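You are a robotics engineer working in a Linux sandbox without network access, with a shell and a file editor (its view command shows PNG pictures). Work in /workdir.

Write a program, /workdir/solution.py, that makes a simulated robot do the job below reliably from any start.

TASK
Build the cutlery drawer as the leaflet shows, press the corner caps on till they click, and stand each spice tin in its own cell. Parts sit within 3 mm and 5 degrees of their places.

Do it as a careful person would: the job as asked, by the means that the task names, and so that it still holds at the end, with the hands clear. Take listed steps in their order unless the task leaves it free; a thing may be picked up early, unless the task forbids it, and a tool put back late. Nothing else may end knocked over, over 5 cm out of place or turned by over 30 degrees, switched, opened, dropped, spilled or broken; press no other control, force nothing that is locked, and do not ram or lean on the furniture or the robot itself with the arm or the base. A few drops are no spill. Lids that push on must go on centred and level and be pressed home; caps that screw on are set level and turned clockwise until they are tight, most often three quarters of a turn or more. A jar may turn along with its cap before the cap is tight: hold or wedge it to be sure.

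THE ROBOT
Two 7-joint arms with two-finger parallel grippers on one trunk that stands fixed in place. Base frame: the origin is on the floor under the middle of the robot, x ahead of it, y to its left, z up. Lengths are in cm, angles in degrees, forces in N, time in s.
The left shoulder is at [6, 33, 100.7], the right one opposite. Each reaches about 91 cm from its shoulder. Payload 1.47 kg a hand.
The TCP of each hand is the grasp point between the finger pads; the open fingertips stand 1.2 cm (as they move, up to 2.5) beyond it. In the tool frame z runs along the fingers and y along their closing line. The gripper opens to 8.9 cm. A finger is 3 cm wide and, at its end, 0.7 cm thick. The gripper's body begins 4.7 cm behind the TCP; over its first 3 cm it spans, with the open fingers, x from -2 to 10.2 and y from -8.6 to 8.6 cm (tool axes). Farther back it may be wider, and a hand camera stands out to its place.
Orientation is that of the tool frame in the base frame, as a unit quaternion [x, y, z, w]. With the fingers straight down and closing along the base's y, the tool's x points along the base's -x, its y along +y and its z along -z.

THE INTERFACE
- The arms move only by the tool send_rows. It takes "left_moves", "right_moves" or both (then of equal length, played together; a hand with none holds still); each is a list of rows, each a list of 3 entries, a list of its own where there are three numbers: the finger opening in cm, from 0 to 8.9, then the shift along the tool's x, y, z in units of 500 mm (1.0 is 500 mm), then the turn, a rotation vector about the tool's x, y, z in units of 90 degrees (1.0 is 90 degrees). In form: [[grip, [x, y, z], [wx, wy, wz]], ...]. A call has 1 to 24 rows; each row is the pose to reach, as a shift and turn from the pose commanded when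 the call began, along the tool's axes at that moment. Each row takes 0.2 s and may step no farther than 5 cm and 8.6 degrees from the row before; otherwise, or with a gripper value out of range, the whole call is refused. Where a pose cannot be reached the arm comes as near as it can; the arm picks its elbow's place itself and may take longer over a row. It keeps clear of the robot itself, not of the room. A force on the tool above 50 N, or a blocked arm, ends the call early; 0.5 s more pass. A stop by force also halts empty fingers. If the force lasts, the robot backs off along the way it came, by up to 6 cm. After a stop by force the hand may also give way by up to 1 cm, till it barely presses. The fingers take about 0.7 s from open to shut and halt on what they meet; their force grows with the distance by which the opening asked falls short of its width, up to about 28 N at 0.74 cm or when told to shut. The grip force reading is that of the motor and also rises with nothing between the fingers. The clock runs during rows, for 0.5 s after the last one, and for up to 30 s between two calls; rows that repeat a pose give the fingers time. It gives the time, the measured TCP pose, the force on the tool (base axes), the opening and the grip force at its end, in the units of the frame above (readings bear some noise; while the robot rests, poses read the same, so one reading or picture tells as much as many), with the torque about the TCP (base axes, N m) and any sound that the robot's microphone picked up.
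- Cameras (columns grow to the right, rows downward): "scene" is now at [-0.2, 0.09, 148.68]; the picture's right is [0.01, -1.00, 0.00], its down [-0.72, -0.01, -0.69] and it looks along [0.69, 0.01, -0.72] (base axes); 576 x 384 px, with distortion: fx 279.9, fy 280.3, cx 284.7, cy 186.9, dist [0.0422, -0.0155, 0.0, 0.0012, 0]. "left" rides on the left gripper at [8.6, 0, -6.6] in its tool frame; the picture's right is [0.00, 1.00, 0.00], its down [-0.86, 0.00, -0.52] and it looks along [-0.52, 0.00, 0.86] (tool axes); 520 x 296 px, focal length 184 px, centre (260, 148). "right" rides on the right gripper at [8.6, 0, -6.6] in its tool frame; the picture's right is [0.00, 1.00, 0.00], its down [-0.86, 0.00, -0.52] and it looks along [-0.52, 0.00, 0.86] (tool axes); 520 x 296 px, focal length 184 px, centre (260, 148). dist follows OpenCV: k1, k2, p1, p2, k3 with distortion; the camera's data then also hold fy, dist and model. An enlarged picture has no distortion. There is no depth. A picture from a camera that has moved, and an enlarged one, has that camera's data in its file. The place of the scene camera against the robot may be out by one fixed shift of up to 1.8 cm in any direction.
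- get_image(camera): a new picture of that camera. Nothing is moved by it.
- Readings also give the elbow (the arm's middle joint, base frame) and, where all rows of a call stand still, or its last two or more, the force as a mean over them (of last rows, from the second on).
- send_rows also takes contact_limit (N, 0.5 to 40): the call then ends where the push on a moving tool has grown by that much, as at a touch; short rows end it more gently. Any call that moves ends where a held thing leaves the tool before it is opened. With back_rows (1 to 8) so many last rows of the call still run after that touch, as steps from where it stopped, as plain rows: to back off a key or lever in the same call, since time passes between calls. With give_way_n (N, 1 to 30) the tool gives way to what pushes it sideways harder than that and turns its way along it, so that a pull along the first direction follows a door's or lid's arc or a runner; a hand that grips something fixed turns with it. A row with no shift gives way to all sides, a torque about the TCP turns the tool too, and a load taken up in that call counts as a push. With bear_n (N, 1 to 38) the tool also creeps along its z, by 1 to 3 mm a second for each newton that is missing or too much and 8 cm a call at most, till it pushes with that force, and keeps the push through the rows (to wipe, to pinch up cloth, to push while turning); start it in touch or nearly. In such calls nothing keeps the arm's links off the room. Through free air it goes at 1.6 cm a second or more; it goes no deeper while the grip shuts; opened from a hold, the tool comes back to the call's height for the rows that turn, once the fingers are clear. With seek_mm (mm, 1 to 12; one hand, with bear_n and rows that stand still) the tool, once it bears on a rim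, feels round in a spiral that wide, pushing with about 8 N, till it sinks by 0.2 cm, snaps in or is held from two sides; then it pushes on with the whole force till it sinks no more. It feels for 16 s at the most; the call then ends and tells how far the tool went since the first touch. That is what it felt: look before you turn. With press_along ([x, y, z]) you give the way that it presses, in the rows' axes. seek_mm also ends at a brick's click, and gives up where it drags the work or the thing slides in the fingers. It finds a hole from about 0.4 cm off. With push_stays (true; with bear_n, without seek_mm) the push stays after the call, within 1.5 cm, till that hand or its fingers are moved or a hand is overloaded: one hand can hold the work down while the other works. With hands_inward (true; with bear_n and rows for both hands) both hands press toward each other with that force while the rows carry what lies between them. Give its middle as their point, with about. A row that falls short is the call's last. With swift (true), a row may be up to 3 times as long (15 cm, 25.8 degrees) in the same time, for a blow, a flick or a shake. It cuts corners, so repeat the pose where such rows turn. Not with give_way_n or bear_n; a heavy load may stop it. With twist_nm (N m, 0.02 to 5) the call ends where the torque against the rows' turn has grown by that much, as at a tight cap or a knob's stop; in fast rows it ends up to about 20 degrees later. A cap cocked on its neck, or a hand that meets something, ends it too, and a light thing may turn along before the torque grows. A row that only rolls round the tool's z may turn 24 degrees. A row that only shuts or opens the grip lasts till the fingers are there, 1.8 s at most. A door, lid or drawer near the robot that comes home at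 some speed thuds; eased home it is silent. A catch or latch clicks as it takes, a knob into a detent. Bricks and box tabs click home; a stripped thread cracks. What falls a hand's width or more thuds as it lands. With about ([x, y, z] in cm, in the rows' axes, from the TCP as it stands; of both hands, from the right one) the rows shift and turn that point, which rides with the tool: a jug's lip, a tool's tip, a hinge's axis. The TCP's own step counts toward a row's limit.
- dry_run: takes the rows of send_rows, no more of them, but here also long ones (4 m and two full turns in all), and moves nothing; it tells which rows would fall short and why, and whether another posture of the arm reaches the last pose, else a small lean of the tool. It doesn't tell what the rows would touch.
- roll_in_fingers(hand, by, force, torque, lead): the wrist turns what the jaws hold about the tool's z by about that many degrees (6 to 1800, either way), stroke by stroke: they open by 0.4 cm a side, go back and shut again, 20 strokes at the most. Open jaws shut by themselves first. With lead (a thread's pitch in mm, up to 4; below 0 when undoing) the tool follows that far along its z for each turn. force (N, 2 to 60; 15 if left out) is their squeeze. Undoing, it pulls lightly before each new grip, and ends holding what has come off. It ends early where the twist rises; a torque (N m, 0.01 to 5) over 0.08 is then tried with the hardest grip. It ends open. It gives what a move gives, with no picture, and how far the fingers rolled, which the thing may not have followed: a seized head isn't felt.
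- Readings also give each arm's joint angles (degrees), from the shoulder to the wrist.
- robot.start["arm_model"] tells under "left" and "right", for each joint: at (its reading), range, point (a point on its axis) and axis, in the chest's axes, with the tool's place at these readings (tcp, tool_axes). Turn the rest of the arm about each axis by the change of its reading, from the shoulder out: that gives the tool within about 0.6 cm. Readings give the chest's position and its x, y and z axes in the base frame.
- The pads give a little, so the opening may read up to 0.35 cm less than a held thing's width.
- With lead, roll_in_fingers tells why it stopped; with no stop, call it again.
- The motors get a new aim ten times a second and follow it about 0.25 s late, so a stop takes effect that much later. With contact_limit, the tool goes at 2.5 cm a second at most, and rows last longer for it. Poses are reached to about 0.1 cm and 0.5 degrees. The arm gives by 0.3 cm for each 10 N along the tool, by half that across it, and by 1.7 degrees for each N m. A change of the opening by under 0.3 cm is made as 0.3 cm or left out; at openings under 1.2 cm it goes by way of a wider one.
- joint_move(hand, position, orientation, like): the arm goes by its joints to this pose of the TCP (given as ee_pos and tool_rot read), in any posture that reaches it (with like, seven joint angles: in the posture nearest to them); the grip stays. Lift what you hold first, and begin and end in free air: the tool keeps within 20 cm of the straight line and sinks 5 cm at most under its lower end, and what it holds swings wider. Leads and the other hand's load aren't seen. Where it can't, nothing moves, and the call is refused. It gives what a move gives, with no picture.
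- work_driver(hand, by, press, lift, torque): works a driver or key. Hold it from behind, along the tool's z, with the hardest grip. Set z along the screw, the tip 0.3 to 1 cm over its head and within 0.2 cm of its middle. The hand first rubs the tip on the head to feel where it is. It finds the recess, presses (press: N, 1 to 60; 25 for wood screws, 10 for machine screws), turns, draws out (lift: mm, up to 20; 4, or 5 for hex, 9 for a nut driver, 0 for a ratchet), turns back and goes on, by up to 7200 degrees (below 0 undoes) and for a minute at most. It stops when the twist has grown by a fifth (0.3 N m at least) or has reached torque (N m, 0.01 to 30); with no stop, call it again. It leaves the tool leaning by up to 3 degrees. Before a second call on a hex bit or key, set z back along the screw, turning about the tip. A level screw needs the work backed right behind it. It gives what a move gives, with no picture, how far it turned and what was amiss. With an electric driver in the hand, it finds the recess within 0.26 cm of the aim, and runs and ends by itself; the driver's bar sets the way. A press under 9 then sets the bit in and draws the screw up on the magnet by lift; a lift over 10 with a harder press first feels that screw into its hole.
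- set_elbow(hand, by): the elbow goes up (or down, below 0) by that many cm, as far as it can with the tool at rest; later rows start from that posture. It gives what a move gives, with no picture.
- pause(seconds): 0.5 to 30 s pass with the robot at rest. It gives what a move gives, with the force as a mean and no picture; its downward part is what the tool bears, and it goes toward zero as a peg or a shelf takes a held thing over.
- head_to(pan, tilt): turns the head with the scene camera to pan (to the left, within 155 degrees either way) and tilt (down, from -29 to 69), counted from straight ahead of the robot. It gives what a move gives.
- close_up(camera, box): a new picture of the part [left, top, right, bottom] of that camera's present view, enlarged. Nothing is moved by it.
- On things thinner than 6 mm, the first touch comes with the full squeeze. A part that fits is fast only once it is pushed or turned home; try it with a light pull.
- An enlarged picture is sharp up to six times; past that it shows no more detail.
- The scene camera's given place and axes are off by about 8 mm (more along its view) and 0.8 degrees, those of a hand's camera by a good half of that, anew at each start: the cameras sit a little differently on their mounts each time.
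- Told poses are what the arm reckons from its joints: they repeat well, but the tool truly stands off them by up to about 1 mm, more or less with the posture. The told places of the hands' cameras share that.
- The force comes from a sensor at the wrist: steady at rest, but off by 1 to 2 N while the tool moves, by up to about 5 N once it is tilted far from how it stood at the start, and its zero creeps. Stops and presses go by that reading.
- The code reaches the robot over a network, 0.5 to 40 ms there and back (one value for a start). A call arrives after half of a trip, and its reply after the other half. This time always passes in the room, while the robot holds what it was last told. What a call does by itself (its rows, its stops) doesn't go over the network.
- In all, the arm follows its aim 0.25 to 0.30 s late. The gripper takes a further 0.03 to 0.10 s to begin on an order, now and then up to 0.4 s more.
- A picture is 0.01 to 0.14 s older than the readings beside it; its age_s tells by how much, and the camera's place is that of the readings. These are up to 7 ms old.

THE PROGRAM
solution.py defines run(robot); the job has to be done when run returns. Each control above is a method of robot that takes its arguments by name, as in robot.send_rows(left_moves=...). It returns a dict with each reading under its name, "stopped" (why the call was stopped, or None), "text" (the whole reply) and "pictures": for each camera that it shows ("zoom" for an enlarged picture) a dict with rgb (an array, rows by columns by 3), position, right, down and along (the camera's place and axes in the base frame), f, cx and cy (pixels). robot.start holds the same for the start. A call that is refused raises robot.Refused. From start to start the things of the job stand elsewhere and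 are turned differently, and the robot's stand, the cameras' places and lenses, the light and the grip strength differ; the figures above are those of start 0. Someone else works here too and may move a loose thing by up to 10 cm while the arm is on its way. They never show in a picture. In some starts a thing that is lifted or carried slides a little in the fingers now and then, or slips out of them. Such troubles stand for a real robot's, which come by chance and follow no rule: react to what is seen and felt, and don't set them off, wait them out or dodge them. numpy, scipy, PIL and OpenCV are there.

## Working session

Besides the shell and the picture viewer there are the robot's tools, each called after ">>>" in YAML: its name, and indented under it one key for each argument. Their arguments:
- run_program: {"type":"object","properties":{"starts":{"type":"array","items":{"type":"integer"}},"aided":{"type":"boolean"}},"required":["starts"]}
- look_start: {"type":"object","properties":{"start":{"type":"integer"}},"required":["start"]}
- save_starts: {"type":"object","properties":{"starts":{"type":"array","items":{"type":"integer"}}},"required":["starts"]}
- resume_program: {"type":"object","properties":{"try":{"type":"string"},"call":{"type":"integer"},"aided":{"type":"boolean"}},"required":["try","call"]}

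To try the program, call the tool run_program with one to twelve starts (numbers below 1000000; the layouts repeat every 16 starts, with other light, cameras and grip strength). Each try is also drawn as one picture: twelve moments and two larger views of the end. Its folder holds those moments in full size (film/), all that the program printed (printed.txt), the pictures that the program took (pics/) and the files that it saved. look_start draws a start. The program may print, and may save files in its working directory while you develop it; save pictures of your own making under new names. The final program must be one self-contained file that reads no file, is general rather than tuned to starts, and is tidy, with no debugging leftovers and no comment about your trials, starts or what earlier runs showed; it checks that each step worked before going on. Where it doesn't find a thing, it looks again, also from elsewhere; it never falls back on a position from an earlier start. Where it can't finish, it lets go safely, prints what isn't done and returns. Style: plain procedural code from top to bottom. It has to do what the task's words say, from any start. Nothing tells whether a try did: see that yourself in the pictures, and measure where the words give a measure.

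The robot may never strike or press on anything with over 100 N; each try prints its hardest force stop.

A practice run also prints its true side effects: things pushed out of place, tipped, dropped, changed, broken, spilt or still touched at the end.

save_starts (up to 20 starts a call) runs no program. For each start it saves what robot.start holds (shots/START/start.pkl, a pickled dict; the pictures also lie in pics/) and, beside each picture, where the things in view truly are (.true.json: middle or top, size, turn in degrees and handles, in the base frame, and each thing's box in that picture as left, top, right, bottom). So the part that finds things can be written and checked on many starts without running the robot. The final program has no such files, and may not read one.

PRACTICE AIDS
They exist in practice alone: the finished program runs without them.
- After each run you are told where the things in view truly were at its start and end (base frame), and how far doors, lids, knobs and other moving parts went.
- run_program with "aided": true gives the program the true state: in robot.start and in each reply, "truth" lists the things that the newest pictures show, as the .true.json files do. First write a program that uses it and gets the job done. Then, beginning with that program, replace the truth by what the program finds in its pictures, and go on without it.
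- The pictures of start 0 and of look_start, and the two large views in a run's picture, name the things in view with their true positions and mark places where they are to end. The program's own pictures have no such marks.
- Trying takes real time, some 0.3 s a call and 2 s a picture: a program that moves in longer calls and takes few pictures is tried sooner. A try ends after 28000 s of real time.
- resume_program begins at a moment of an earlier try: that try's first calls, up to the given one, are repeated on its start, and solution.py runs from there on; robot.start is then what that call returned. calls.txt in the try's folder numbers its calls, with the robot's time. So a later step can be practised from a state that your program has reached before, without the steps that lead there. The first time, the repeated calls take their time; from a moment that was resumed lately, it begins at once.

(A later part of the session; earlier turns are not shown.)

```bash
cd /workdir && cat src/a_shapes.py src/b_vision.py
```

```text
"""Builds the cutlery drawer in the leaflet's order and stands the spice tins in its cells.

Lengths are in cm and angles in degrees. A pose is a 4 x 4 matrix. A part's own frame has its
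origin in the middle of its underside; the drawer floor's x points to the back, its y to the left.
"""
from functools import lru_cache

import cv2
import numpy as np
from scipy.optimize import least_squares
from scipy.spatial.transform import Rotation


# ---------------------------------------------------------------- poses

def frame(x=0.0, y=0.0, z=0.0, yaw=0.0):
    c, s = np.cos(np.radians(yaw)), np.sin(np.radians(yaw))
    return np.array([[c, -s, 0, x], [s, c, 0, y], [0, 0, 1, z], [0, 0, 0, 1.0]])


def twist(six):
    """The pose made of a shift and a rotation vector."""
    pose = frame(*six[:3])
    pose[:3, :3] = Rotation.from_rotvec(six[3:], degrees=True).as_matrix()
    return pose


def inverse(pose):
    return np.linalg.inv(pose)


def difference(origin, pose):
    """Shift and rotation vector from one pose to another, in the axes of the first."""
    step = inverse(origin) @ pose
    return np.r_[step[:3, 3], Rotation.from_matrix(step[:3, :3]).as_rotvec(degrees=True)]


def is_near(pose, other, distance, angle):
    return np.all(abs(difference(pose, other)) < [distance] * 3 + [angle] * 3)


def first(pair):
    return pair[0]


def moved(pose, points):
    return np.asarray(points) @ pose[:3, :3].T + pose[:3, 3]


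def raised(pose, by):
    return frame(z=by) @ pose


def yaw_of(pose):
    return np.degrees(np.arctan2(pose[1, 0], pose[0, 0]))


def wrapped(angle, period=360):
    return (angle + period / 2) % period - period / 2


def tool_pose(point, heading, tilt, roll=0.0):
    """Fingers down and leaning toward the heading by the tilt, with the camera ahead of them."""
    pose = frame(*point)
    pose[:3, :3] = Rotation.from_euler("ZYX", [heading, -tilt, 180 + roll], degrees=True).as_matrix()
    return pose


def tool_angles(pose):
    heading, pitch, roll = Rotation.from_matrix(pose[:3, :3]).as_euler("ZYX", degrees=True)
    return np.array([heading, -pitch, wrapped(roll - 180)])


# ---------------------------------------------------------------- the kit

FLOOR_TOP = 1.6
WALL_HEIGHT = 6.0
PEG_X, PEG_Y, PEG_HEIGHT = 12.5, 15.0, 3.4
POST, GROOVE, POST_HEIGHT, STUD_TOP = 1.285, 0.68, 6.2, 6.92
RAIL_X = 6.8
DIVIDER_YS = (7.5, 0.0, -7.5)
SLOT = 0.47
CORNERS = {"back right": (1, -1, 180), "front right": (-1, -1, 90),
           "front left": (-1, 1, 0), "back left": (1, 1, -90)}
TIN_YS = {"paprika": 11.25, "turmeric": 3.75, "basil": -3.75, "pepper": -11.25}


def ring(corners, z):
    points = [(x, y, z) for x, y in corners]
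    return list(zip(points, points[1:] + points[:1]))


def rectangle(x0, x1, y0, y1, z):
    return ring([(x0, y0), (x1, y0), (x1, y1), (x0, y1)], z)


def square(half, z, x=0.0, y=0.0):
    return rectangle(x - half, x + half, y - half, y + half, z)


def circle(radius, z):
    angles = np.radians(np.arange(0, 360, 10))
    return ring(radius * np.c_[np.cos(angles), np.sin(angles)], z)


def dots(segments):
    """Points along edges, with their directions; short edges get theirs closer together."""
    rows = []
    for a, b in np.array(segments, float):
        length = np.linalg.norm(b - a)
        count = int(np.clip(length / 0.15, 2, 7 + length / 1.2))
        rows += [np.r_[a + (b - a) * (k + 1) / (count + 1), (b - a) / length] for k in range(count)]
    return np.array(rows)


def shape(height, outline, boxes, tint, period, more_edges=()):
    """outline runs anticlockwise round the top face; tint is the mix of log red, green and blue
    in which that face outshines the table; period is the turn that leaves the part the same."""
    return {"height": height, "outline": dots(outline), "edges": dots(list(outline) + list(more_edges)),
            "boxes": np.array(boxes, float), "tint": np.array(tint, np.float32), "period": period}


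def board(length, notches, tint, period):
    cuts = [-length / 2] + [x + side for x in sorted(notches) for side in (-0.52, 0.52)] + [length / 2]
    spans = list(zip(cuts[::2], cuts[1::2]))
    outline = [edge for a, b in spans for edge in rectangle(a, b, -0.4, 0.4, WALL_HEIGHT)]
    ends = [outline[3], outline[-3]]
    return shape(WALL_HEIGHT, outline, [(-length / 2, length / 2, -0.4, 0.4, 0, WALL_HEIGHT)], tint, period, ends * 3)


def tin(tint):
    return shape(8.0, circle(2.2, 8.0), [(-2.2, 2.2, -0.9, 0.9, 0, 8), (-0.9, 0.9, -2.2, 2.2, 0, 8),
                                         (-1.7, 1.7, -1.7, 1.7, 0, 8)], tint, 10)


PEGS = [(sx * PEG_X, sy * PEG_Y) for sx, sy, _ in CORNERS.values()]
POST_SECTION = [(-POST, -POST), (-SLOT, -POST), (-SLOT, -GROOVE), (SLOT, -GROOVE), (SLOT, -POST), (POST, -POST),
                (POST, -SLOT), (GROOVE, -SLOT), (GROOVE, SLOT), (POST, SLOT), (POST, POST), (-POST, POST)]
SHAPES = {
    "floor": shape(FLOOR_TOP, rectangle(-14, 14, -16.5, 16.5, FLOOR_TOP),
                   [(-14, 14, -16.5, 16.5, 0, FLOOR_TOP)]
                   + [(x - 0.4, x + 0.4, y - 0.4, y + 0.4, 0, FLOOR_TOP + PEG_HEIGHT) for x, y in PEGS],
                   (0.5, 0, 0.5), 180,
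                   [edge for x, y in PEGS for edge in square(0.2, FLOOR_TOP + PEG_HEIGHT, x, y)]),
    "post": shape(POST_HEIGHT, ring(POST_SECTION, POST_HEIGHT),
                  [(*plan, 0, POST_HEIGHT) for plan in ((-POST, GROOVE, -GROOVE, POST), (GROOVE, POST, SLOT, POST),
                                                        (-POST, -SLOT, -POST, -GROOVE), (SLOT, POST, -POST, -SLOT))]
                  + [(-0.58, 0.58, -0.58, 0.58, 0, STUD_TOP - 0.3), (-0.45, 0.45, -0.45, 0.45, 0, STUD_TOP)],
                  (1, -1, 1), 360, square(0.45, STUD_TOP) + ring(POST_SECTION, 0)
                  + [((x, y, 0), (x, y, POST_HEIGHT)) for x, y in POST_SECTION if POST in (abs(x), abs(y))]),
    "cap": shape(1.5, square(1.35, 1.5), [(-1.35, 1.35, -1.35, 1.35, 0, 1.5)], (1, -2.1, 1), 90,
                 square(1.35, 0)),
    "long wall": board(28.4, DIVIDER_YS, (1, -1, 1), 180),
    "short wall": board(23.4, [RAIL_X], (1, -1, 1), 360),
    "rail": board(30.6, DIVIDER_YS, (1.8, -0.8, 0), 180),
    "divider": board(25.6, [], (1.8, -0.8, 0), 360),
    "paprika": tin((1, -1, 0)),
    "turmeric": tin((0.5, 0.5, -1)),
    "basil": tin((-1.2, 1.4, -0.4)),
    "pepper": tin((1, -2.1, 1)),
}
BOARDS = ("long wall", "short wall", "rail", "divider")


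# ---------------------------------------------------------------- the hand

SIDE = {"left": 1, "right": -1}
WIDE_OPEN = 8.9
CAMERA_MOUNT = twist([8.645, 0, -6.62, 0, -31.13, 0]) @ frame(yaw=90)


def fingertip(opening):
    """How far the fingertips stand beyond the TCP; they swing on parallel links."""
    return np.sqrt(5.5 ** 2 - (opening / 2 - 0.9) ** 2) - 3.0


def gripper_boxes(opening):
    tip = fingertip(opening)
    boxes = [(-2.2, 2.2, -5, 5, -6.5, -4.7), (-3, 3, -5, 5, -12, -6.5), (-3.9, 3.9, -5, 5, -22, -12),
             (-5.9, -3, -2.8, 2.8, -12.5, -8.2), (-12, 0, -7, 7, -25, -23.5)]
    for half, inner, outer, top, bottom in ((1.55, 0, 0.7, 1, 0), (1.55, 0, 1.25, 3.9, 1),
                                            (1.5, 0.2, 1.8, 4.7, 3.2), (1.3, 0, 2.4, 7, 4.0),
                                            (1.3, 0, 3.0, 7, 4.6), (1.0, 0, 4.3, 8, 5.2)):
        for side in (1, -1):
            ys = sorted(side * (opening / 2 + y) for y in (inner, outer))
            boxes.append((-half, half, *ys, tip - top, tip - bottom))
    return np.array(boxes)


# ---------------------------------------------------------------- pictures
# A picture holds rgb, f, centre (in array coordinates), camera (its pose) and fingers (the pose
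# and boxes of the gripper that took it). A solid is such a pair of a pose and boxes.

ROUNDING = 0.1      # how far a seen edge may lie from the model's sharp one


def project(picture, points):
    local = moved(inverse(picture["camera"]), points)
    return local[..., :2] / np.maximum(local[..., 2:], 0.5) * picture["f"] + picture["centre"]


def in_sight(picture, points, solids):
    """Which points lie inside the picture and behind none of the solids."""
    size = np.array(picture["rgb"].shape[1::-1])
    pixels = project(picture, points)
    seen = np.all((pixels > 3) & (pixels < size - 4), axis=1)
    hand_pose, hand_boxes = picture["fingers"]
    for pose, boxes, margin in [(hand_pose, hand_boxes, 0.08)] + [(p, b, -0.03) for p, b in solids]:
        eye = moved(inverse(pose), picture["camera"][:3, 3])
        rays = moved(inverse(pose), points) - eye + 1e-9
        for box in boxes:
            a, b = (box[::2] - margin - eye) / rays, (box[1::2] + margin - eye) / rays
            enter, leave = np.minimum(a, b).max(axis=1), np.maximum(a, b).min(axis=1)
            seen &= (enter > leave) | (enter > 1) | (leave < 0)
    return seen


def colours_at(picture, pixels):
    pixels = pixels.astype(np.float32)
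    return cv2.remap(picture["rgb"], pixels[..., 0], pixels[..., 1], cv2.INTER_CUBIC,
                     borderMode=cv2.BORDER_REPLICATE)


def trace_edges(picture, pose, edges, reach, solids, tint=None):
    """Looks across each visible edge point, up to reach pixels, for the edge in the picture."""
    edges = edges[in_sight(picture, moved(pose, edges[:, :3]), solids)]
    pixels = project(picture, moved(pose, edges[:, :3]))
    along = project(picture, moved(pose, edges[:, :3] + 0.01 * edges[:, 3:])) - pixels
    along /= np.linalg.norm(along, axis=1, keepdims=True) + 1e-12
    across = np.c_[-along[:, 1], along[:, 0]]
    if not len(edges):
        return edges, pixels, across, np.zeros(0, bool)
    steps = np.arange(-reach - 1.5, reach + 1.6, 0.5)
    lines = pixels[:, None] + steps[:, None] * across[:, None]
    profile = sum(colours_at(picture, lines + k * along[:, None]) for k in (-1.5, -0.5, 0.5, 1.5)) / 4
    slope, steps = profile[:, :-4] - profile[:, 4:], steps[2:-2]
    strength = np.linalg.norm(slope, axis=2) if tint is None else np.maximum(slope @ tint, 0)
    before, middle, after = strength[:, :-2], strength[:, 1:-1], strength[:, 2:]
    merit = np.sqrt(middle) * ((middle >= before) & (middle > after)) / (1 + (steps[1:-1] / reach) ** 2 / 2)
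    best = np.arange(len(edges)), merit.argmax(axis=1)
    bend = np.minimum(before[best] - 2 * middle[best] + after[best], -1e-6)
    offset = steps[1:-1][best[1]] + np.clip((before[best] - after[best]) / bend / 4, -0.5, 0.5)
    clear = (merit[best] > 0) & (middle[best] > 5 + 0.03 * profile.mean(axis=(1, 2)))
    return edges, pixels + offset[:, None] * across, across, clear


def edge_errors(picture, pose, trace):
    edges, pixels, across, found = trace
    return np.sum((project(picture, moved(pose, edges[:, :3])) - pixels) * across, axis=1)[found]


def scale_of(picture, pose, edges):
    """Pixels per cm at a model."""
    return picture["f"] / max(np.median(moved(inverse(picture["camera"]) @ pose, edges[:, :3])[:, 2]), 5)


def telling_edges(kind, pose, picture):
    """A part's edges; of caps and lids, which are rounded, only those of the silhouette."""
    edges = SHAPES[kind]["edges"]
    if kind != "cap" and kind not in TIN_YS:
        return edges
    sight = moved(inverse(pose), picture["camera"][:3, 3]) - edges[:, :3]
    side_shows = sight[:, 0] * edges[:, 4] > sight[:, 1] * edges[:, 3]
    return edges[side_shows != np.isclose(edges[:, 2], SHAPES[kind]["height"])]


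def fit(pictures, edges, boxes, guess, slack, reach, solids=()):
    """Moves a model till its edges lie on those of the pictures. slack tells how far it is likely
    to be off along and about its own axes. Gives the pose and the share of edge points that agree."""
    six, slack = np.zeros(6), np.array(slack, float)
    if not len(edges):
        return guess, 0.0
    for width in (reach, reach / 2, reach / 4, 0, 0):
        pose = guess @ twist(six * slack)
        reaches = [max(2.5, max(width, ROUNDING) * scale_of(p, pose, edges)) for p in pictures]
        traces = [trace_edges(p, pose, edges, r, [(pose, boxes), *solids]) for p, r in zip(pictures, reaches)]
        noise = np.concatenate([np.full(t[3].sum(), r / 4) for t, r in zip(traces, reaches)])
        if len(noise) < 6:
            return guess, 0.0
        for _ in range(5):
            poses = [guess @ twist((six + nudge) * slack) for nudge in np.vstack([np.zeros(6), np.eye(6) / 100])]
            errors = np.array([np.concatenate([edge_errors(p, pose, t) for p, t in zip(pictures, traces)])
                               for pose in poses])
            slopes = (errors[1:] - errors[0]) * 100
            weighted = slopes / (noise ** 2 + errors[0] ** 2) / 4
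            six -= np.linalg.solve(weighted @ slopes.T + np.eye(6), weighted @ errors[0] + six)
    return guess @ twist(six * slack), np.sum(abs(errors[0]) < 2.4 * noise) / sum(len(t[3]) for t in traces)


def search(picture, kind, foot, yaws, around, radius, count, cell=0.1, tint=None):
    """Slides the outline of a standing part's top over the picture, as seen from straight above.
    Gives the best places as (score, pose)."""
    form = SHAPES[kind]
    points, directions = form["outline"][:, :3], form["outline"][:, 3:]
    lengthwise = abs(directions[:, 0]) > abs(directions[:, 1])
    directions = directions / np.where(lengthwise, 2 * lengthwise.sum(), 2 * (~lengthwise).sum())[:, None]
    rim = int(np.linalg.norm(points[:, :2], axis=1).max() / cell) + 2
    half = int(radius / cell)
    axis = np.arange(-half - rim, half + rim + 1) * cell
    plane = np.dstack([*np.meshgrid(around[0] + axis, around[1] + axis),
                       np.full((len(axis),) * 2, foot + form["height"])])
    grain = cell * picture["f"] / (picture["camera"][2, 3] - plane[0, 0, 2])
    tinted = 100 * np.log(picture["rgb"] + 20) @ (form["tint"] if tint is None else tint)
    smooth = dict(picture, rgb=cv2.GaussianBlur(tinted, (0, 0), max(0.5, 0.8 * grain)))
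    flat = colours_at(smooth, project(picture, plane))
    coarse = plane[2::4, 2::4]
    seen = in_sight(picture, coarse.reshape(-1, 3), []).reshape(coarse.shape[:2])
    slope = np.dstack(np.gradient(flat)[::-1])
    slope *= (cv2.resize(seen.astype(np.float32), flat.shape) / (np.linalg.norm(slope, axis=2) + 4))[..., None]
    slope_x, slope_y = cv2.split(cv2.GaussianBlur(slope, (0, 0), 0.6))
    best, best_yaw = np.full((2 * half + 1,) * 2, -1.0), np.zeros((2 * half + 1,) * 2)
    for yaw in yaws:
        score = np.zeros(best.shape, np.float32)
        turn = frame(yaw=yaw)
        for (u, v), (dx, dy, _) in zip(np.rint(moved(turn, points)[:, :2] / cell).astype(int) + rim,
                                       moved(turn, directions).tolist()):
            window = np.s_[v:v + len(score), u:u + len(score)]
            score += dx * slope_y[window] - dy * slope_x[window]
        best_yaw[score > best] = yaw
        best = np.maximum(best, score)
    places = []
    for _ in range(count):
        v, u = np.unravel_index(best.argmax(), best.shape)
        if 4 < min(u, v) and max(u, v) < 2 * half - 4:
            places.append((best[v, u], frame(*plane[v + rim, u + rim, :2], foot, best_yaw[v, u])))
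        extent = np.maximum(points[:, :2].max(axis=0) * 1.4, 2) / cell
        cv2.ellipse(best, ((int(u), int(v)), tuple(2 * extent), best_yaw[v, u]), -1, -1)
    return places
```

```bash
cd /workdir && cat src/c_motion.py src/d_look.py
```

```text
# ---------------------------------------------------------------- moving the arms

CRUISE = 17.5       # TCP height over the table at which a carried part clears everything
state = {}          # the robot, its latest readings and all that has been found out so far


class Setback(Exception):
    """A step did not work; it may be tried again."""


def call(control, **arguments):
    try:
        reply = getattr(state["robot"], control)(**arguments)
    except state["robot"].Refused as refusal:
        raise Setback(f"{control} was refused: {refusal}") from refusal
    state["reading"].update(reply)
    state["heard"] += [line for line in reply["text"].splitlines() if line.startswith("heard")]
    dbg_call(control, arguments, reply)  #DBG
    return reply


def reading(hand, name):
    return np.array(state["reading"][f"{hand}_{name}"], float)


def hand_pose(hand):
    pose = frame(*reading(hand, "ee_pos"))
    pose[:3, :3] = Rotation.from_quat(reading(hand, "tool_rot")).as_matrix()
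    return pose


def aim(hand):
    return state["aim"][hand]


def shoulder(hand):
    return np.add(state["reading"]["chest position"], state["reading"]["arm_model"][hand]["point"][0])


def strain(hand, pose):
    """How awkward a pose is for the arm; infinite where it is out of reach."""
    flange = pose[:3, 3] - 24.7 * pose[:3, 2] - shoulder(hand)
    along = flange @ pose[:3, 2]
    wrist = np.hypot(along, np.sqrt(flange @ flange - along ** 2) - 7.6)
    turn = abs(wrapped(yaw_of(pose) - np.degrees(np.arctan2(flange[1], flange[0]))))
    if not 24 < wrist < 64.3 or turn > 125:
        return np.inf
    return max(0, wrist - 57) ** 2 / 8 + max(0, 44 - wrist) ** 2 / 40 + max(0, turn - 70) ** 2 / 500


def line(start, goal, pace=4.5):
    """Poses on the straight way to the goal, in steps that begin and end gently."""
    shift, angles = goal[:3, 3] - start[:3, 3], tool_angles(start)
    turn = tool_angles(goal) - angles
    count = int(np.ceil(max(np.linalg.norm(shift) / pace, np.linalg.norm(turn) / 7.5, 1)))
    steps = np.cumsum([1] if count == 1 else [0.5] + [1] * (count - 1) + [0.5]) / count
    return [tool_pose(start[:3, 3] + s * shift, *(angles + s * turn)) for s in steps]


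def follow(paths, **options):
    """Plays paths of equal length with one hand or both, and keeps track of each arm's aim.
    Tells why they stopped early, if they did."""
    length = min(len(path) for path in paths.values())
    for begin in range(0, length, 24):
        moves = {}
        for hand, path in paths.items():
            steps = [difference(aim(hand), pose) for pose in path[begin:begin + 24]]
            moves[f"{hand}_moves"] = [[state["opening"][hand], list(s[:3] / 50), list(s[3:] / 90)] for s in steps]
        reply = call("send_rows", **moves, **options)
        for hand, path in paths.items():
            rows = [aim(hand)] + path[begin:begin + 24]
            if "on the row's line" in reply["text"]:
                state["aim"][hand] = nearest_on(rows, reading(hand, "ee_pos"))
            else:
                state["aim"][hand] = hand_pose(hand) if "commanded pose" in reply["text"] else rows[-1]
            dbg_aim(hand, len(rows) - 1)  #DBG
        if reply["stopped"]:
            return reply["stopped"]
    return None


def nearest_on(path, point):
    poses = []
    for start, end in zip(path, path[1:]):
        step = end[:3, 3] - start[:3, 3]
        poses.append(frame(*step * np.clip((point - start[:3, 3]) @ step / (step @ step + 1e-9), 0, 1)) @ start)
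    return min(poses, key=lambda pose: np.linalg.norm(pose[:3, 3] - point))


def glide(hand, *goals, pace=4.5, rest=0, **options):
    """Goes straight from goal to goal; the arm takes aims in whole millimetres."""
    path = [aim(hand)]
    for goal in goals:
        path += line(path[-1], frame(*(goal[:3, 3].round(1) - goal[:3, 3])) @ goal, pace)
    return follow({hand: path[1:] + path[-1:] * rest}, **options)


def move(hand, *goals, **options):
    """A move through free air, which nothing should stop."""
    stopped = glide(hand, *goals, **options)
    if stopped:
        raise Setback(f"the {hand} arm was stopped: {stopped}")


def trim(hand, goal, **options):
    """Moves to a goal nearby and takes out what is left of the error there."""
    move(hand, goal, rest=2, **options)
    for _ in range(2):
        error = goal[:3, 3] - reading(hand, "ee_pos")
        if abs(error).max() > 0.085:
            move(hand, frame(*0.7 * error * (abs(error) > 0.085)) @ aim(hand), rest=1)
    if not is_near(hand_pose(hand), goal, 0.4, 1.6):
        raise Setback(f"the {hand} arm does not reach its goal")


def set_opening(hand, opening):
    state["opening"][hand] = opening
    glide(hand, rest=2)


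def at_cruise(pose):
    return raised(pose, max(0, state["table"] + CRUISE - pose[2, 3]))


def untangle(hand):
    """Brings the arm back to its plain posture, elbow up, where it has wound away from that."""
    joints = np.abs(reading(hand, "joint angles"))
    if max(joints[0], joints[2], joints[4]) < 105 and joints[6] < 130:
        return
    move(hand, at_cruise(aim(hand)), tool_pose([58, 38 * SIDE[hand], state["table"] + 28], 0, 10))
    go_home(hand)


def go_home(hand):
    home = tool_pose([58, 40 * SIDE[hand], hand_pose(hand)[2, 3]], 0, 10)
    call("joint_move", hand=hand, position=list(home[:3, 3]), like=[0, 0, 0, 115, 0, 55, 0],
         orientation=list(Rotation.from_matrix(home[:3, :3]).as_quat()))
    state["aim"][hand] = home


def travel(hand, goal, opening=None):
    """Up to a clear height, across and down to the goal, with the other hand out of the way.
    Stops shift the arm's own aim a little, so the one kept here is then drawn toward the measured pose."""
    other = "left" if hand == "right" else "right"
    if hand_pose(other)[1, 3] * SIDE[other] < 28 + max(0, goal[1, 3] * SIDE[other]):
        park(other)
    if opening is not None and opening != state["opening"][hand]:
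        if hand_pose(hand)[2, 3] < state["table"] + CRUISE - 4:
            move(hand, at_cruise(aim(hand)))
        state["opening"][hand] = opening
    now = aim(hand)
    low = [at_cruise(pose) for pose in (now, goal) if pose[2, 3] < state["table"] + CRUISE - 0.5]
    move(hand, *low, goal, rest=4)
    state["aim"][hand] = aim(hand) @ twist(np.clip(0.3 * difference(aim(hand), hand_pose(hand)), -0.3, 0.3))


def park(hand):
    move(hand, at_cruise(aim(hand)), tool_pose([60, 46 * SIDE[hand], state["table"] + 25], 0, 15))


# ---------------------------------------------------------------- finding things
# A thing is a dict with its kind and pose. state["loose"] lists those that wait on the table,
# state["built"] holds those in the drawer by name, with poses in the frame of its floor.

RACK_BASE = 0.4
RACK_BOXES = np.array([(-6, 6, -2.1, 2.1, -RACK_BASE, 1.6)])
LEVEL = (0.01, 0.01)
ON_FLOOR = np.float32([-0.3, -0.3, -0.4])
STORES = [("right", ("rail", "divider")), ("right", tuple(TIN_YS)),
          ("left", ("long wall", "short wall")), ("left", ("post", "cap"))]
LOOKOUTS = [(68, 23), (68, 31), (57, 38), (70, 42), (85, 36), (55, 24), (84, 22), (60, 49), (78, 49)]


def take_picture(hand, points=None, margin=1.0):
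    """A picture by the hand's camera; with points, one enlarged round them."""
    if points is None:
        shot = call("get_image", camera=hand)["pictures"][hand]
    else:
        lens = state["lens"][hand]
        size = np.array(lens["rgb"].shape[1::-1], float)
        view = {"camera": hand_pose(hand) @ state["mount"][hand], "f": lens["f"], "centre": [lens["cx"], lens["cy"]]}
        spread = np.reshape(points, (-1, 1, 3)) + margin * np.vstack([np.eye(3), -np.eye(3)])
        pixels = np.clip(project(view, spread).reshape(-1, 2), 0, size)
        half = size / 2 * np.clip((np.ptp(pixels, axis=0) / size).max(), 1 / 5, 0.9)
        middle = np.clip((pixels.min(axis=0) + pixels.max(axis=0)) / 2, half, size - half)
        shot = call("close_up", camera=hand, box=np.r_[middle - half, middle + half].tolist())["pictures"]["zoom"]
    tool = hand_pose(hand)
    axes = np.array([shot["right"], shot["down"], shot["along"]]).T
    tool[:3, :3] = Rotation.from_matrix(axes @ CAMERA_MOUNT[:3, :3].T).as_matrix()
    return {"rgb": np.asarray(shot["rgb"], np.float32), "f": shot["f"],
            "centre": np.array([shot["cx"], shot["cy"]]) - 0.5, "camera": tool @ state["mount"][hand],
            "fingers": (tool, gripper_boxes(reading(hand, "opening")))}


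def look_down(hand, x, y, height, heading=0.0):
    """Puts the camera at a height over a spot of the table, or as near as the arm gets, for a picture."""
    options = []
    for back in (0, 3, 6, 10, 15, 25):
        for tilt in range(22, 56, 3):
            pose = tool_pose([0, 0, 0], heading, tilt)
            toward = shoulder(hand)[:2] - [x, y]
            spot = np.r_[[x, y] + back * toward / np.linalg.norm(toward), state["table"] + height]
            pose[:3, 3] = spot - (pose @ CAMERA_MOUNT)[:3, 3]
            options.append((strain(hand, pose) + back + abs(tilt - 31) / 5, pose))
    travel(hand, min(options, key=first)[1], WIDE_OPEN)
    return take_picture(hand)


def find_floor(hand):
    """The rough pose of the bare drawer floor; its known size tells the table's height."""
    for x, y in ((60, 0), (62, 14), (56, -12), (72, 5)):
        move(hand, tool_pose([x, y * SIDE[hand], 102], 0, 28), rest=2)
        picture = take_picture(hand)
        eye = picture["camera"][:3, 3]
        places = [place for depth in np.geomspace(27, 52, 27)
                  for place in search(picture, "floor", eye[2] - depth, range(-21, 22, 3), eye, 17, 1, cell=0.5)]
        _, pose = max(places, key=first, default=(0, frame()))
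        pose, share = fit([picture], SHAPES["floor"]["outline"], [], pose, (1, 1, 1, 1, 1, 3), 1.2)
        dbg("floor", max(p[0] for p in places), show(pose), share)  #DBG
        if share > 0.7:
            return frame(*pose[:3, 3], yaw_of(pose))
    raise Setback("the drawer floor was not found")


def calibrate(hand, floor):
    """Finds how the camera sits on the hand, and the floor's exact pose, from several views of the floor."""
    form, pictures = SHAPES["floor"], []
    for heading, tilt, distance in ((25, 22, 28), (0, 6, 27), (-25, 46, 26), (-60, 28, 23), (-90, 14, 27), (-90, 40, 27)):
        pose = tool_pose([0, 0, 0], heading * SIDE[hand], tilt)
        pose[:3, 3] = moved(floor, [-1, 0, FLOOR_TOP]) - moved(pose @ CAMERA_MOUNT, [0, 0, distance])
        if strain(hand, pose) < np.inf:
            travel(hand, pose, 1.5)
            pictures.append(take_picture(hand))

    def views(values):
        return [dict(p, camera=p["fingers"][0] @ CAMERA_MOUNT @ twist(values[:6])) for p in pictures]

    def errors(values):
        return np.concatenate([edge_errors(p, frame(*values[6:]), t) for p, t in zip(views(values), traces)])

    values = np.r_[np.zeros(6), floor[:3, 3], yaw_of(floor)]
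    for reach in (18, 9, 4, 2, 2):
        traces = [trace_edges(p, frame(*values[6:]), form["outline"], reach, [], form["tint"]) for p in views(values)]
        values = least_squares(errors, values, loss="cauchy", f_scale=reach / 6).x
    dbg("calibrate", hand, values, np.median(abs(errors(values))), len(pictures))  #DBG
    if len(pictures) < 4 or np.median(abs(errors(values))) > 0.4:
        raise Setback(f"the {hand} camera's views of the drawer floor disagree")
    state["mount"][hand] = CAMERA_MOUNT @ twist(values[:6])
    state["drawer"] = frame(*values[6:])
    state["table"] = state["table as seen"][hand] = values[8]


def drawer_solids(*without):
    return [(state["drawer"] @ part["pose"], SHAPES[part["kind"]]["boxes"])
            for name, part in state["built"].items() if name not in without]


def obstacles(without):
    loose = [(thing["pose"], SHAPES[thing["kind"]]["boxes"]) for thing in state["loose"] if thing is not without]
    return loose + [(pose, RACK_BOXES) for pose in state["racks"]] + drawer_solids()


def colour_fits(picture, kind, pose):
    """Whether the top of a lid or cap has the colour of its kind."""
    spots = [(x, y, SHAPES[kind]["height"]) for x in (-0.8, 0, 0.8) for y in (-0.8, 0, 0.8)]
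    red, green, blue = np.median(colours_at(picture, project(picture, moved(pose, spots))[None])[0], axis=0) + 10
    if kind == "cap" or kind in TIN_YS: dbg("   colour", kind, np.array([red, green, blue]))  #DBG
    dark = green < 1.09 * (red + blue) / 2 and 0.72 < red / blue < 1.42 and green < 165
    return {"paprika": red > 1.7 * green, "turmeric": green > 1.6 * blue and green < red < 1.6 * green,
            "basil": green > 1.35 * max(red, blue), "pepper": dark, "cap": dark}.get(kind, True)


def measure(hand, kind, guess, reach, slack, solids=(), wide=None):
    """Fits a part in enlarged pictures, of a board's two halves or of a small part as a whole."""
    form = SHAPES[kind]
    points = form["edges"][:, :3]
    if kind in BOARDS:
        wide = wide or take_picture(hand)
        marks = points[abs(form["edges"][:, 4]) > 0.9]
        marks = marks[in_sight(wide, moved(guess, marks), solids)]
        ends = marks[[marks[:, 0].argmin(), marks[:, 0].argmax()]] if len(marks) else []
        pictures = [wide] + [take_picture(hand, moved(guess, end), 4.0) for end in ends]
    else:
        pictures = [take_picture(hand, moved(guess, points), 0.6 + reach)]
    edges = telling_edges(kind, guess, pictures[0])
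    pose, share = fit(pictures, edges, form["boxes"], guess, slack, reach, solids)
    edges = form["outline"] if kind == "post" else edges
    shares = []
    for across in (False, True):
        traces = [trace_edges(p, pose, edges[(abs(edges[:, 4]) > 0.7) == across],
                              max(3, 1.3 * ROUNDING * scale_of(p, pose, edges)), [(pose, form["boxes"]), *solids])
                  for p in pictures]
        shares.append(sum(t[3].sum() for t in traces) / max(sum(len(t[3]) for t in traces), 4))
    dbg_fit(kind, pictures, dict(form, edges=edges), guess, pose, share, shares, solids)  #DBG
    return pose, min(*shares, share + 0.1 * (kind not in BOARDS)) * colour_fits(pictures[-1], kind, pose)


def measure_standing(hand, kind, guess, reach, wide=None):
    slack = (0.4, 0.2, 0.005, 1.5, 0.02, 1) if kind in BOARDS else (0.6, 0.6, 0.04, *LEVEL, 8)
    return measure(hand, kind, guess, reach, slack, wide=wide)


def scan(hand, kinds, x, y, radius):
    """Looks down on a spot and renews the list of the loose things of these kinds round it."""
    picture = look_down(hand, x, y, 31 if kinds[0] in BOARDS else 27)
    candidates = []
    for kind in kinds:
        foot = state["table as seen"][hand]
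        if kind in BOARDS:
            places = search(picture, kind, foot + RACK_BASE, np.arange(-4, 4.1, 0.5), (x, y), radius, 4)
        else:
            yaws = range(0, SHAPES[kind]["period"], 10)
            places = search(picture, kind, foot, yaws, (x, y), radius, 2 if kind in TIN_YS else 5)
            places = [place for place in places if not over_drawer(place[1][:3, 3], 0)]
            if over_drawer([x, y, foot], radius):
                inside = search(picture, kind, foot + FLOOR_TOP, yaws, (x, y), radius, 6, tint=ON_FLOOR)
                places += [place for place in inside if over_drawer(place[1][:3, 3], -2.5)]
        candidates += [(score, kind, pose) for score, pose in places if score > (0.5 if kind == "post" else 0.37)]
    found = []
    for score, kind, pose in sorted(candidates, key=first, reverse=True):
        if not any(overlap(thing, pose) for thing in found):
            dbg("  candidate", kind, score, show(pose))  #DBG
            pose, share = measure_standing(hand, kind, pose, 0.3 if kind in BOARDS else 0.5, picture)
            if share > 0.7:
                found.append({"kind": kind, "pose": pose})
    state["loose"] = found + [thing for thing in state["loose"]
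                              if not any(overlap(thing, new["pose"]) for new in found)
                              and not (thing["kind"] in kinds and max(abs(thing["pose"][:2, 3] - [x, y])) < 3)]
    state["racks"] += [thing["pose"] for thing in found if thing["kind"] in BOARDS
                       and all(abs(pose[1, 3] - thing["pose"][1, 3]) > 2 for pose in state["racks"])]
    dbg("scan", x, y, [(t["kind"], show(t["pose"])) for t in found])  #DBG
    return found


def over_drawer(point, margin):
    return np.all(abs(moved(inverse(state["drawer"]), point)[:2]) < SHAPES["floor"]["boxes"][0, [1, 3]] + margin)


def overlap(thing, pose):
    half = SHAPES[thing["kind"]]["outline"][:, :2].max(axis=0)
    return np.all(abs(difference(thing["pose"], pose)[:2]) < half + 1.1)


def loose(kind):
    return [thing for thing in state["loose"] if thing["kind"] == kind]


def survey(hand, kinds, wanted):
    """Looks over the hand's side of the table, from one spot after another, till all wanted are seen."""
    spots = LOOKOUTS if kinds[0] in BOARDS else LOOKOUTS[2:] + LOOKOUTS[:2]
    for x, y in spots:
        if all(len(loose(kind)) >= count for kind, count in wanted.items()):
            return
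        scan(hand, kinds, x, y * SIDE[hand], 7 if spots is LOOKOUTS else 12.5)


def track_drawer(hand, pictures, other_guesses=()):
    """Renews the drawer's pose from the edges of the floor and of all that stands on it."""
    edges = []
    for part in state["built"].values():
        own = SHAPES[part["kind"]]["edges" if part["kind"] == "floor" else "outline"]
        edges.append(np.c_[moved(part["pose"], own[:, :3]), own[:, 3:] @ part["pose"][:3, :3].T])
    edges = np.vstack(edges)
    for guess in (state["drawer"], *other_guesses):
        guess = frame(*guess[:2, 3], state["table as seen"][hand], yaw_of(guess))
        solids = [(guess @ part["pose"], SHAPES[part["kind"]]["boxes"]) for part in state["built"].values()]
        seen = edges[np.any([in_sight(p, moved(guess, edges[:, :3]), solids) for p in pictures], axis=0)]
        pose, share = fit(pictures, seen, [], guess, (0.3, 0.3, 0.03, *LEVEL, 1), 0.5, held_solids(hand))
        dbg_fit("drawer", pictures, {"edges": seen, "boxes": []}, guess, pose, share, [], held_solids(hand))  #DBG
        if share > 0.7:
            state["drawer"] = pose
            return
    raise Setback("the drawer is not where it was")


def held_solids(hand):
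    held = state["held"].get(hand)
    return [(hand_pose(hand) @ held["pose"], SHAPES[held["kind"]]["boxes"])] if held else []
```

```bash
cd /workdir && cat src/e_handle.py
```

```text
# ---------------------------------------------------------------- choosing a grip

GRIP_SPOTS = {"long wall": (0, -2, -4), "rail": (0, -2, -4, -5.5), "short wall": (0, -2, -3.5), "divider": (2.2,)}


def grip_width(kind):
    return 2 * SHAPES[kind]["outline"][:, 1].max().round(2)


def grasp(kind, heading, tilt, along, lowest):
    """The tool's pose in a part's frame, with the fingers' lowest corner at the given height."""
    pose = tool_pose([0, 0, 0], 0, tilt)
    pose[:3, 3] = [along - pose[0, 2], 0, lowest - moved(pose, [-1.5, 0, fingertip(grip_width(kind))])[2]]
    return frame(yaw=heading) @ pose


@lru_cache
def grasps(kind):
    """All ways to hold a standing part, each with a cost. The camera must see a board's notch or end."""
    if kind in BOARDS:
        return [(1.5 * abs(along) + abs(tilt - 36) / 5, grasp(kind, 0, tilt, along, 2.9))
                for along in GRIP_SPOTS[kind] for tilt in range(36, 55, 3)]
    spots = {"post": [(0, 0, 3.0), (4, 0, 4.2)], "cap": [(0, 0, 0.3), (4, 0.8, 0.6)]}.get(kind, [(0, 0, 6.3)])
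    return [(cost + abs(tilt - 22) / 15, grasp(kind, heading, tilt, along, lowest)) for cost, along, lowest in spots
            for heading in range(0, 360, 15 if kind in TIN_YS else 90) for tilt in range(0, 71, 5)]


@lru_cache
def gripper_points(opening):
    grids = [np.meshgrid(*[np.linspace(a, b, int((b - a) / (0.8 if box[5] > -4 else 1.6)) + 2)
                           for a, b in box.reshape(3, 2)]) for box in gripper_boxes(opening)]
    return np.vstack([np.stack(grid, axis=-1).reshape(-1, 3) for grid in grids])


def clearance(pose, opening, solids):
    """The least distance between the gripper and the solids, as far as it is under 1 cm."""
    points = moved(pose, gripper_points(opening))
    points = points[points[:, 2] < state["table"] + 11]
    least = 1.0
    for solid, boxes in solids:
        local = (points - solid[:3, 3]) @ solid[:3, :3]
        near = local[np.all((local > boxes[:, ::2].min(axis=0) - 1) & (local < boxes[:, 1::2].max(axis=0) + 1), axis=1)]
        outside = np.maximum(np.maximum(boxes[:, ::2] - near[:, None], near[:, None] - boxes[:, 1::2]), 0)
        least = np.linalg.norm(outside, axis=2).min(initial=least)
    return least


def best_grip(hand, kind, start, targets, solids):
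    """The least awkward way to take a part at start and put it at one of the targets, which are pairs
    of an extra cost and a pose: (cost, hand, grasp, target), with an infinite cost where there is none."""
    options = []
    for cost, grip in grasps(kind):
        cost += strain(hand, start @ grip)
        if cost < np.inf:
            options += [(cost + strain(hand, target @ grip) + extra, grip, target) for extra, target in targets]
    best, crowding = (np.inf, hand, None, None), {}
    for cost, grip, target in sorted(options, key=first):
        for pose in (start @ grip, target @ grip):
            if cost < best[0]:
                key = (pose.round(1) + 0.0).tobytes()
                if key not in crowding:
                    room = clearance(pose, grip_width(kind) + 0.8, solids)
                    failures = sum(is_near(blocked, pose, 1, 7) for blocked in state["blocked"])
                    crowding[key] = np.inf if room < 0.1 else 12 * max(0, 0.7 - room) + 10 * failures
                cost += crowding[key]
        if cost < best[0]:
            best = cost, hand, grip, target
    return best


def same_places(kind, pose):
    return [(0, pose @ frame(yaw=yaw)) for yaw in range(0, 360, max(SHAPES[kind]["period"], 15))]


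def plan(thing, place):
    """How to bring a part to its place in the drawer: (cost, hand, grasp, target, is it the place).
    Where one grip won't do, a post or cap is first stood in the middle of the drawer floor."""
    def best(start, targets):
        return min((best_grip(hand, thing["kind"], start, targets, solids) for hand in SIDE), key=first)

    solids, places = obstacles(thing), same_places(thing["kind"], state["drawer"] @ place)
    direct = best(thing["pose"], places)
    if direct[0] > 12 and thing["kind"] in ("post", "cap"):
        spots = [state["drawer"] @ frame(-1, 0, FLOOR_TOP, yaw) for yaw in range(0, 360, 30)]
        relay = best(thing["pose"], [(best(spot, places)[0] + 6, spot) for spot in spots])
        if relay[0] < direct[0]:
            return *relay, False
    return *direct, True


# ---------------------------------------------------------------- taking and carrying

IN_PLANE = np.array([1, 0, 1, 0, 1, 0])     # the ways in which a part can slide between the pads


def pick(hand, thing, grip):
    """Looks once more from just above a thing, takes it and lifts it."""
    kind, width = thing["kind"], grip_width(thing["kind"])
    hover = 4.5 if kind in BOARDS or kind == "post" else 3.5
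    state["loose"] = [other for other in state["loose"] if other is not thing]
    state["hints"] = [thing["pose"][:2, 3]]
    travel(hand, raised(thing["pose"] @ grip, hover), width + (1.0 if kind in BOARDS else 2.0))
    pose, share = measure_standing(hand, kind, thing["pose"], 0.4)
    if share < 0.65:
        raise Setback(f"the {kind} is not where it was")
    goal = frame(*pose[:3, 3], yaw_of(pose)) @ grip
    if kind in BOARDS:
        goal[:2, 3] = (pose @ grip)[:2, 3]
    else:
        set_opening(hand, width + 0.8)
    state["blocked"].append(goal)
    move(hand, raised(goal, hover))
    trim(hand, goal, contact_limit=6)
    set_opening(hand, 0)
    if abs(reading(hand, "opening") - width + 0.1) > 0.4:
        set_opening(hand, width + 1.2)
        raise Setback(f"the fingers did not get hold of the {kind}")
    state["blocked"].pop()
    pose = inverse(grip @ twist(difference(goal, hand_pose(hand)) * IN_PLANE))
    state["held"][hand] = {"kind": kind, "pose": pose, "origin": goal @ inverse(grip),
                           "as seen": fit_held(kind, picture_of_held(hand, kind, pose), pose)[0]}
    dbg("picked", kind, reading(hand, "opening"), reading(hand, "gripper_force"))  #DBG
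    move(hand, raised(aim(hand), 3), pace=1.0)


def landmark(kind):
    """The point of a held part at which the hand's camera looks."""
    return [{"divider": 12.8, "short wall": RAIL_X}.get(kind, DIVIDER_YS[0] * (kind in BOARDS)), 0, SHAPES[kind]["height"]]


def picture_of_held(hand, kind, pose):
    points = landmark(kind) if kind in BOARDS else SHAPES[kind]["edges"][:, :3]
    return take_picture(hand, moved(hand_pose(hand) @ pose, points), 2.5 if kind in BOARDS else 1.2)


def fit_held(kind, picture, guess):
    """The pose of a held part in the tool's frame, and the share of its edges that agree with it."""
    form, tool = SHAPES[kind], picture["fingers"][0]
    slack = (0.3, 0.05, 0.3, 0.02, 0.02, 0.3) if kind in BOARDS else (0.3, 0.05, 0.3, 0.2, 2, 0.3)
    pose, share = fit([picture], telling_edges(kind, tool @ guess, picture), form["boxes"], tool @ guess, slack, 0.4)
    dbg_fit("held " + kind, [picture], form, tool @ guess, pose, share, [], [])  #DBG
    return inverse(tool) @ pose, share


def still_holds(hand):
    return reading(hand, "opening") > grip_width(state["held"][hand]["kind"]) - 0.5


def check_hold(hand):
    """Looks whether the held part has slid in the fingers, and renews its pose there."""
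    held = state["held"][hand]
    kind = held["kind"]
    if not still_holds(hand):
        raise Setback(f"the {kind} has left the fingers")
    picture = picture_of_held(hand, kind, held["pose"])
    seen, share = fit_held(kind, picture, held["as seen"])
    slide = np.linalg.norm((moved(seen, landmark(kind)) - moved(held["as seen"], landmark(kind)))[::2])
    dbg("hold", kind, "slide", slide, share, difference(held["as seen"], seen))  #DBG
    if slide < 0.15 and share > 0.7:
        held["pose"] = twist(difference(seen @ inverse(held["pose"]), frame()) * IN_PLANE) @ seen
        return
    if kind in BOARDS:
        raise Setback(f"the {kind} has slid in the fingers")
    guesses = [(drop / 30 + abs(turn) / 300, frame(z=1) @ twist([0, 0, 0, 0, turn, 0]) @ frame(z=-1) @ held["pose"] @ frame(z=-drop))
               for drop in (0, 0.6, 1.2, 1.8) for turn in (0, -10, 10)]
    fits = [(*fit_held(kind, picture, guess), doubt) for doubt, guess in guesses]
    seen, share, _ = max(fits, key=lambda found: found[1] - found[2])
    dbg("SLID", kind, share, difference(held["as seen"], seen))  #DBG
    if share < 0.7:
        raise Setback(f"the {kind} has slid in the fingers")
    held["pose"], held["as seen"] = seen @ inverse(held["as seen"]) @ held["pose"], seen


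def tool_for(hand, target):
    return target @ inverse(state["held"][hand]["pose"])


def release(hand):
    held = state["held"].pop(hand)
    set_opening(hand, grip_width(held["kind"]) + 0.9)
    move(hand, raised(aim(hand), 4.5), pace=1.5, rest=3)


def gap_to(hand, target):
    return hand_pose(hand)[2, 3] - tool_for(hand, target)[2, 3]


def lower(hand, target, height, **options):
    """Moves the held part straight down to a height over the target."""
    return glide(hand, raised(aim(hand), tool_for(hand, target)[2, 3] + height - aim(hand)[2, 3]), **options)


def set_down(hand, target, force):
    """Lowers the held part till it bears on something. Tells how far above the target it then is."""
    if gap_to(hand, target) < 0.7 or not lower(hand, target, 0.5, pace=0.35, contact_limit=force):
        lower(hand, target, -0.3 - 0.05 * force, pace=0.1, contact_limit=force)
    dbg("set_down", gap_to(hand, target), reading(hand, "wrist_force"))  #DBG
    return gap_to(hand, target)


def sweep(hand, centre, away, size):
    """Rubs the held part to and fro on what it bears on, so that it finds the gap."""
    loop = np.array([(0.4 * away, 0, 0), (0.6 * away, 1, 0), (0.6 * away, -1, 0), (0, 0, 0)])
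    shifts = moved(frame(yaw=yaw_of(centre)), loop * size)
    move(hand, *[frame(*shift) @ centre for shift in shifts], pace=0.2, rest=2)


def put_back(hand):
    """Stands the held part where it was taken from, to be gripped afresh."""
    held = state["held"][hand]
    above = at_cruise(tool_for(hand, held["origin"]))
    move(hand, raised(at_cruise(aim(hand)), 5), pace=1.5)
    travel(hand, raised(above, 5))
    trim(hand, raised(tool_for(hand, held["origin"]), 7))
    if set_down(hand, held["origin"], 8) > 0.8 and held["kind"] in BOARDS:
        sweep(hand, raised(aim(hand), -0.2), 0, 0.35)
        set_down(hand, held["origin"], 10)
    release(hand)
```

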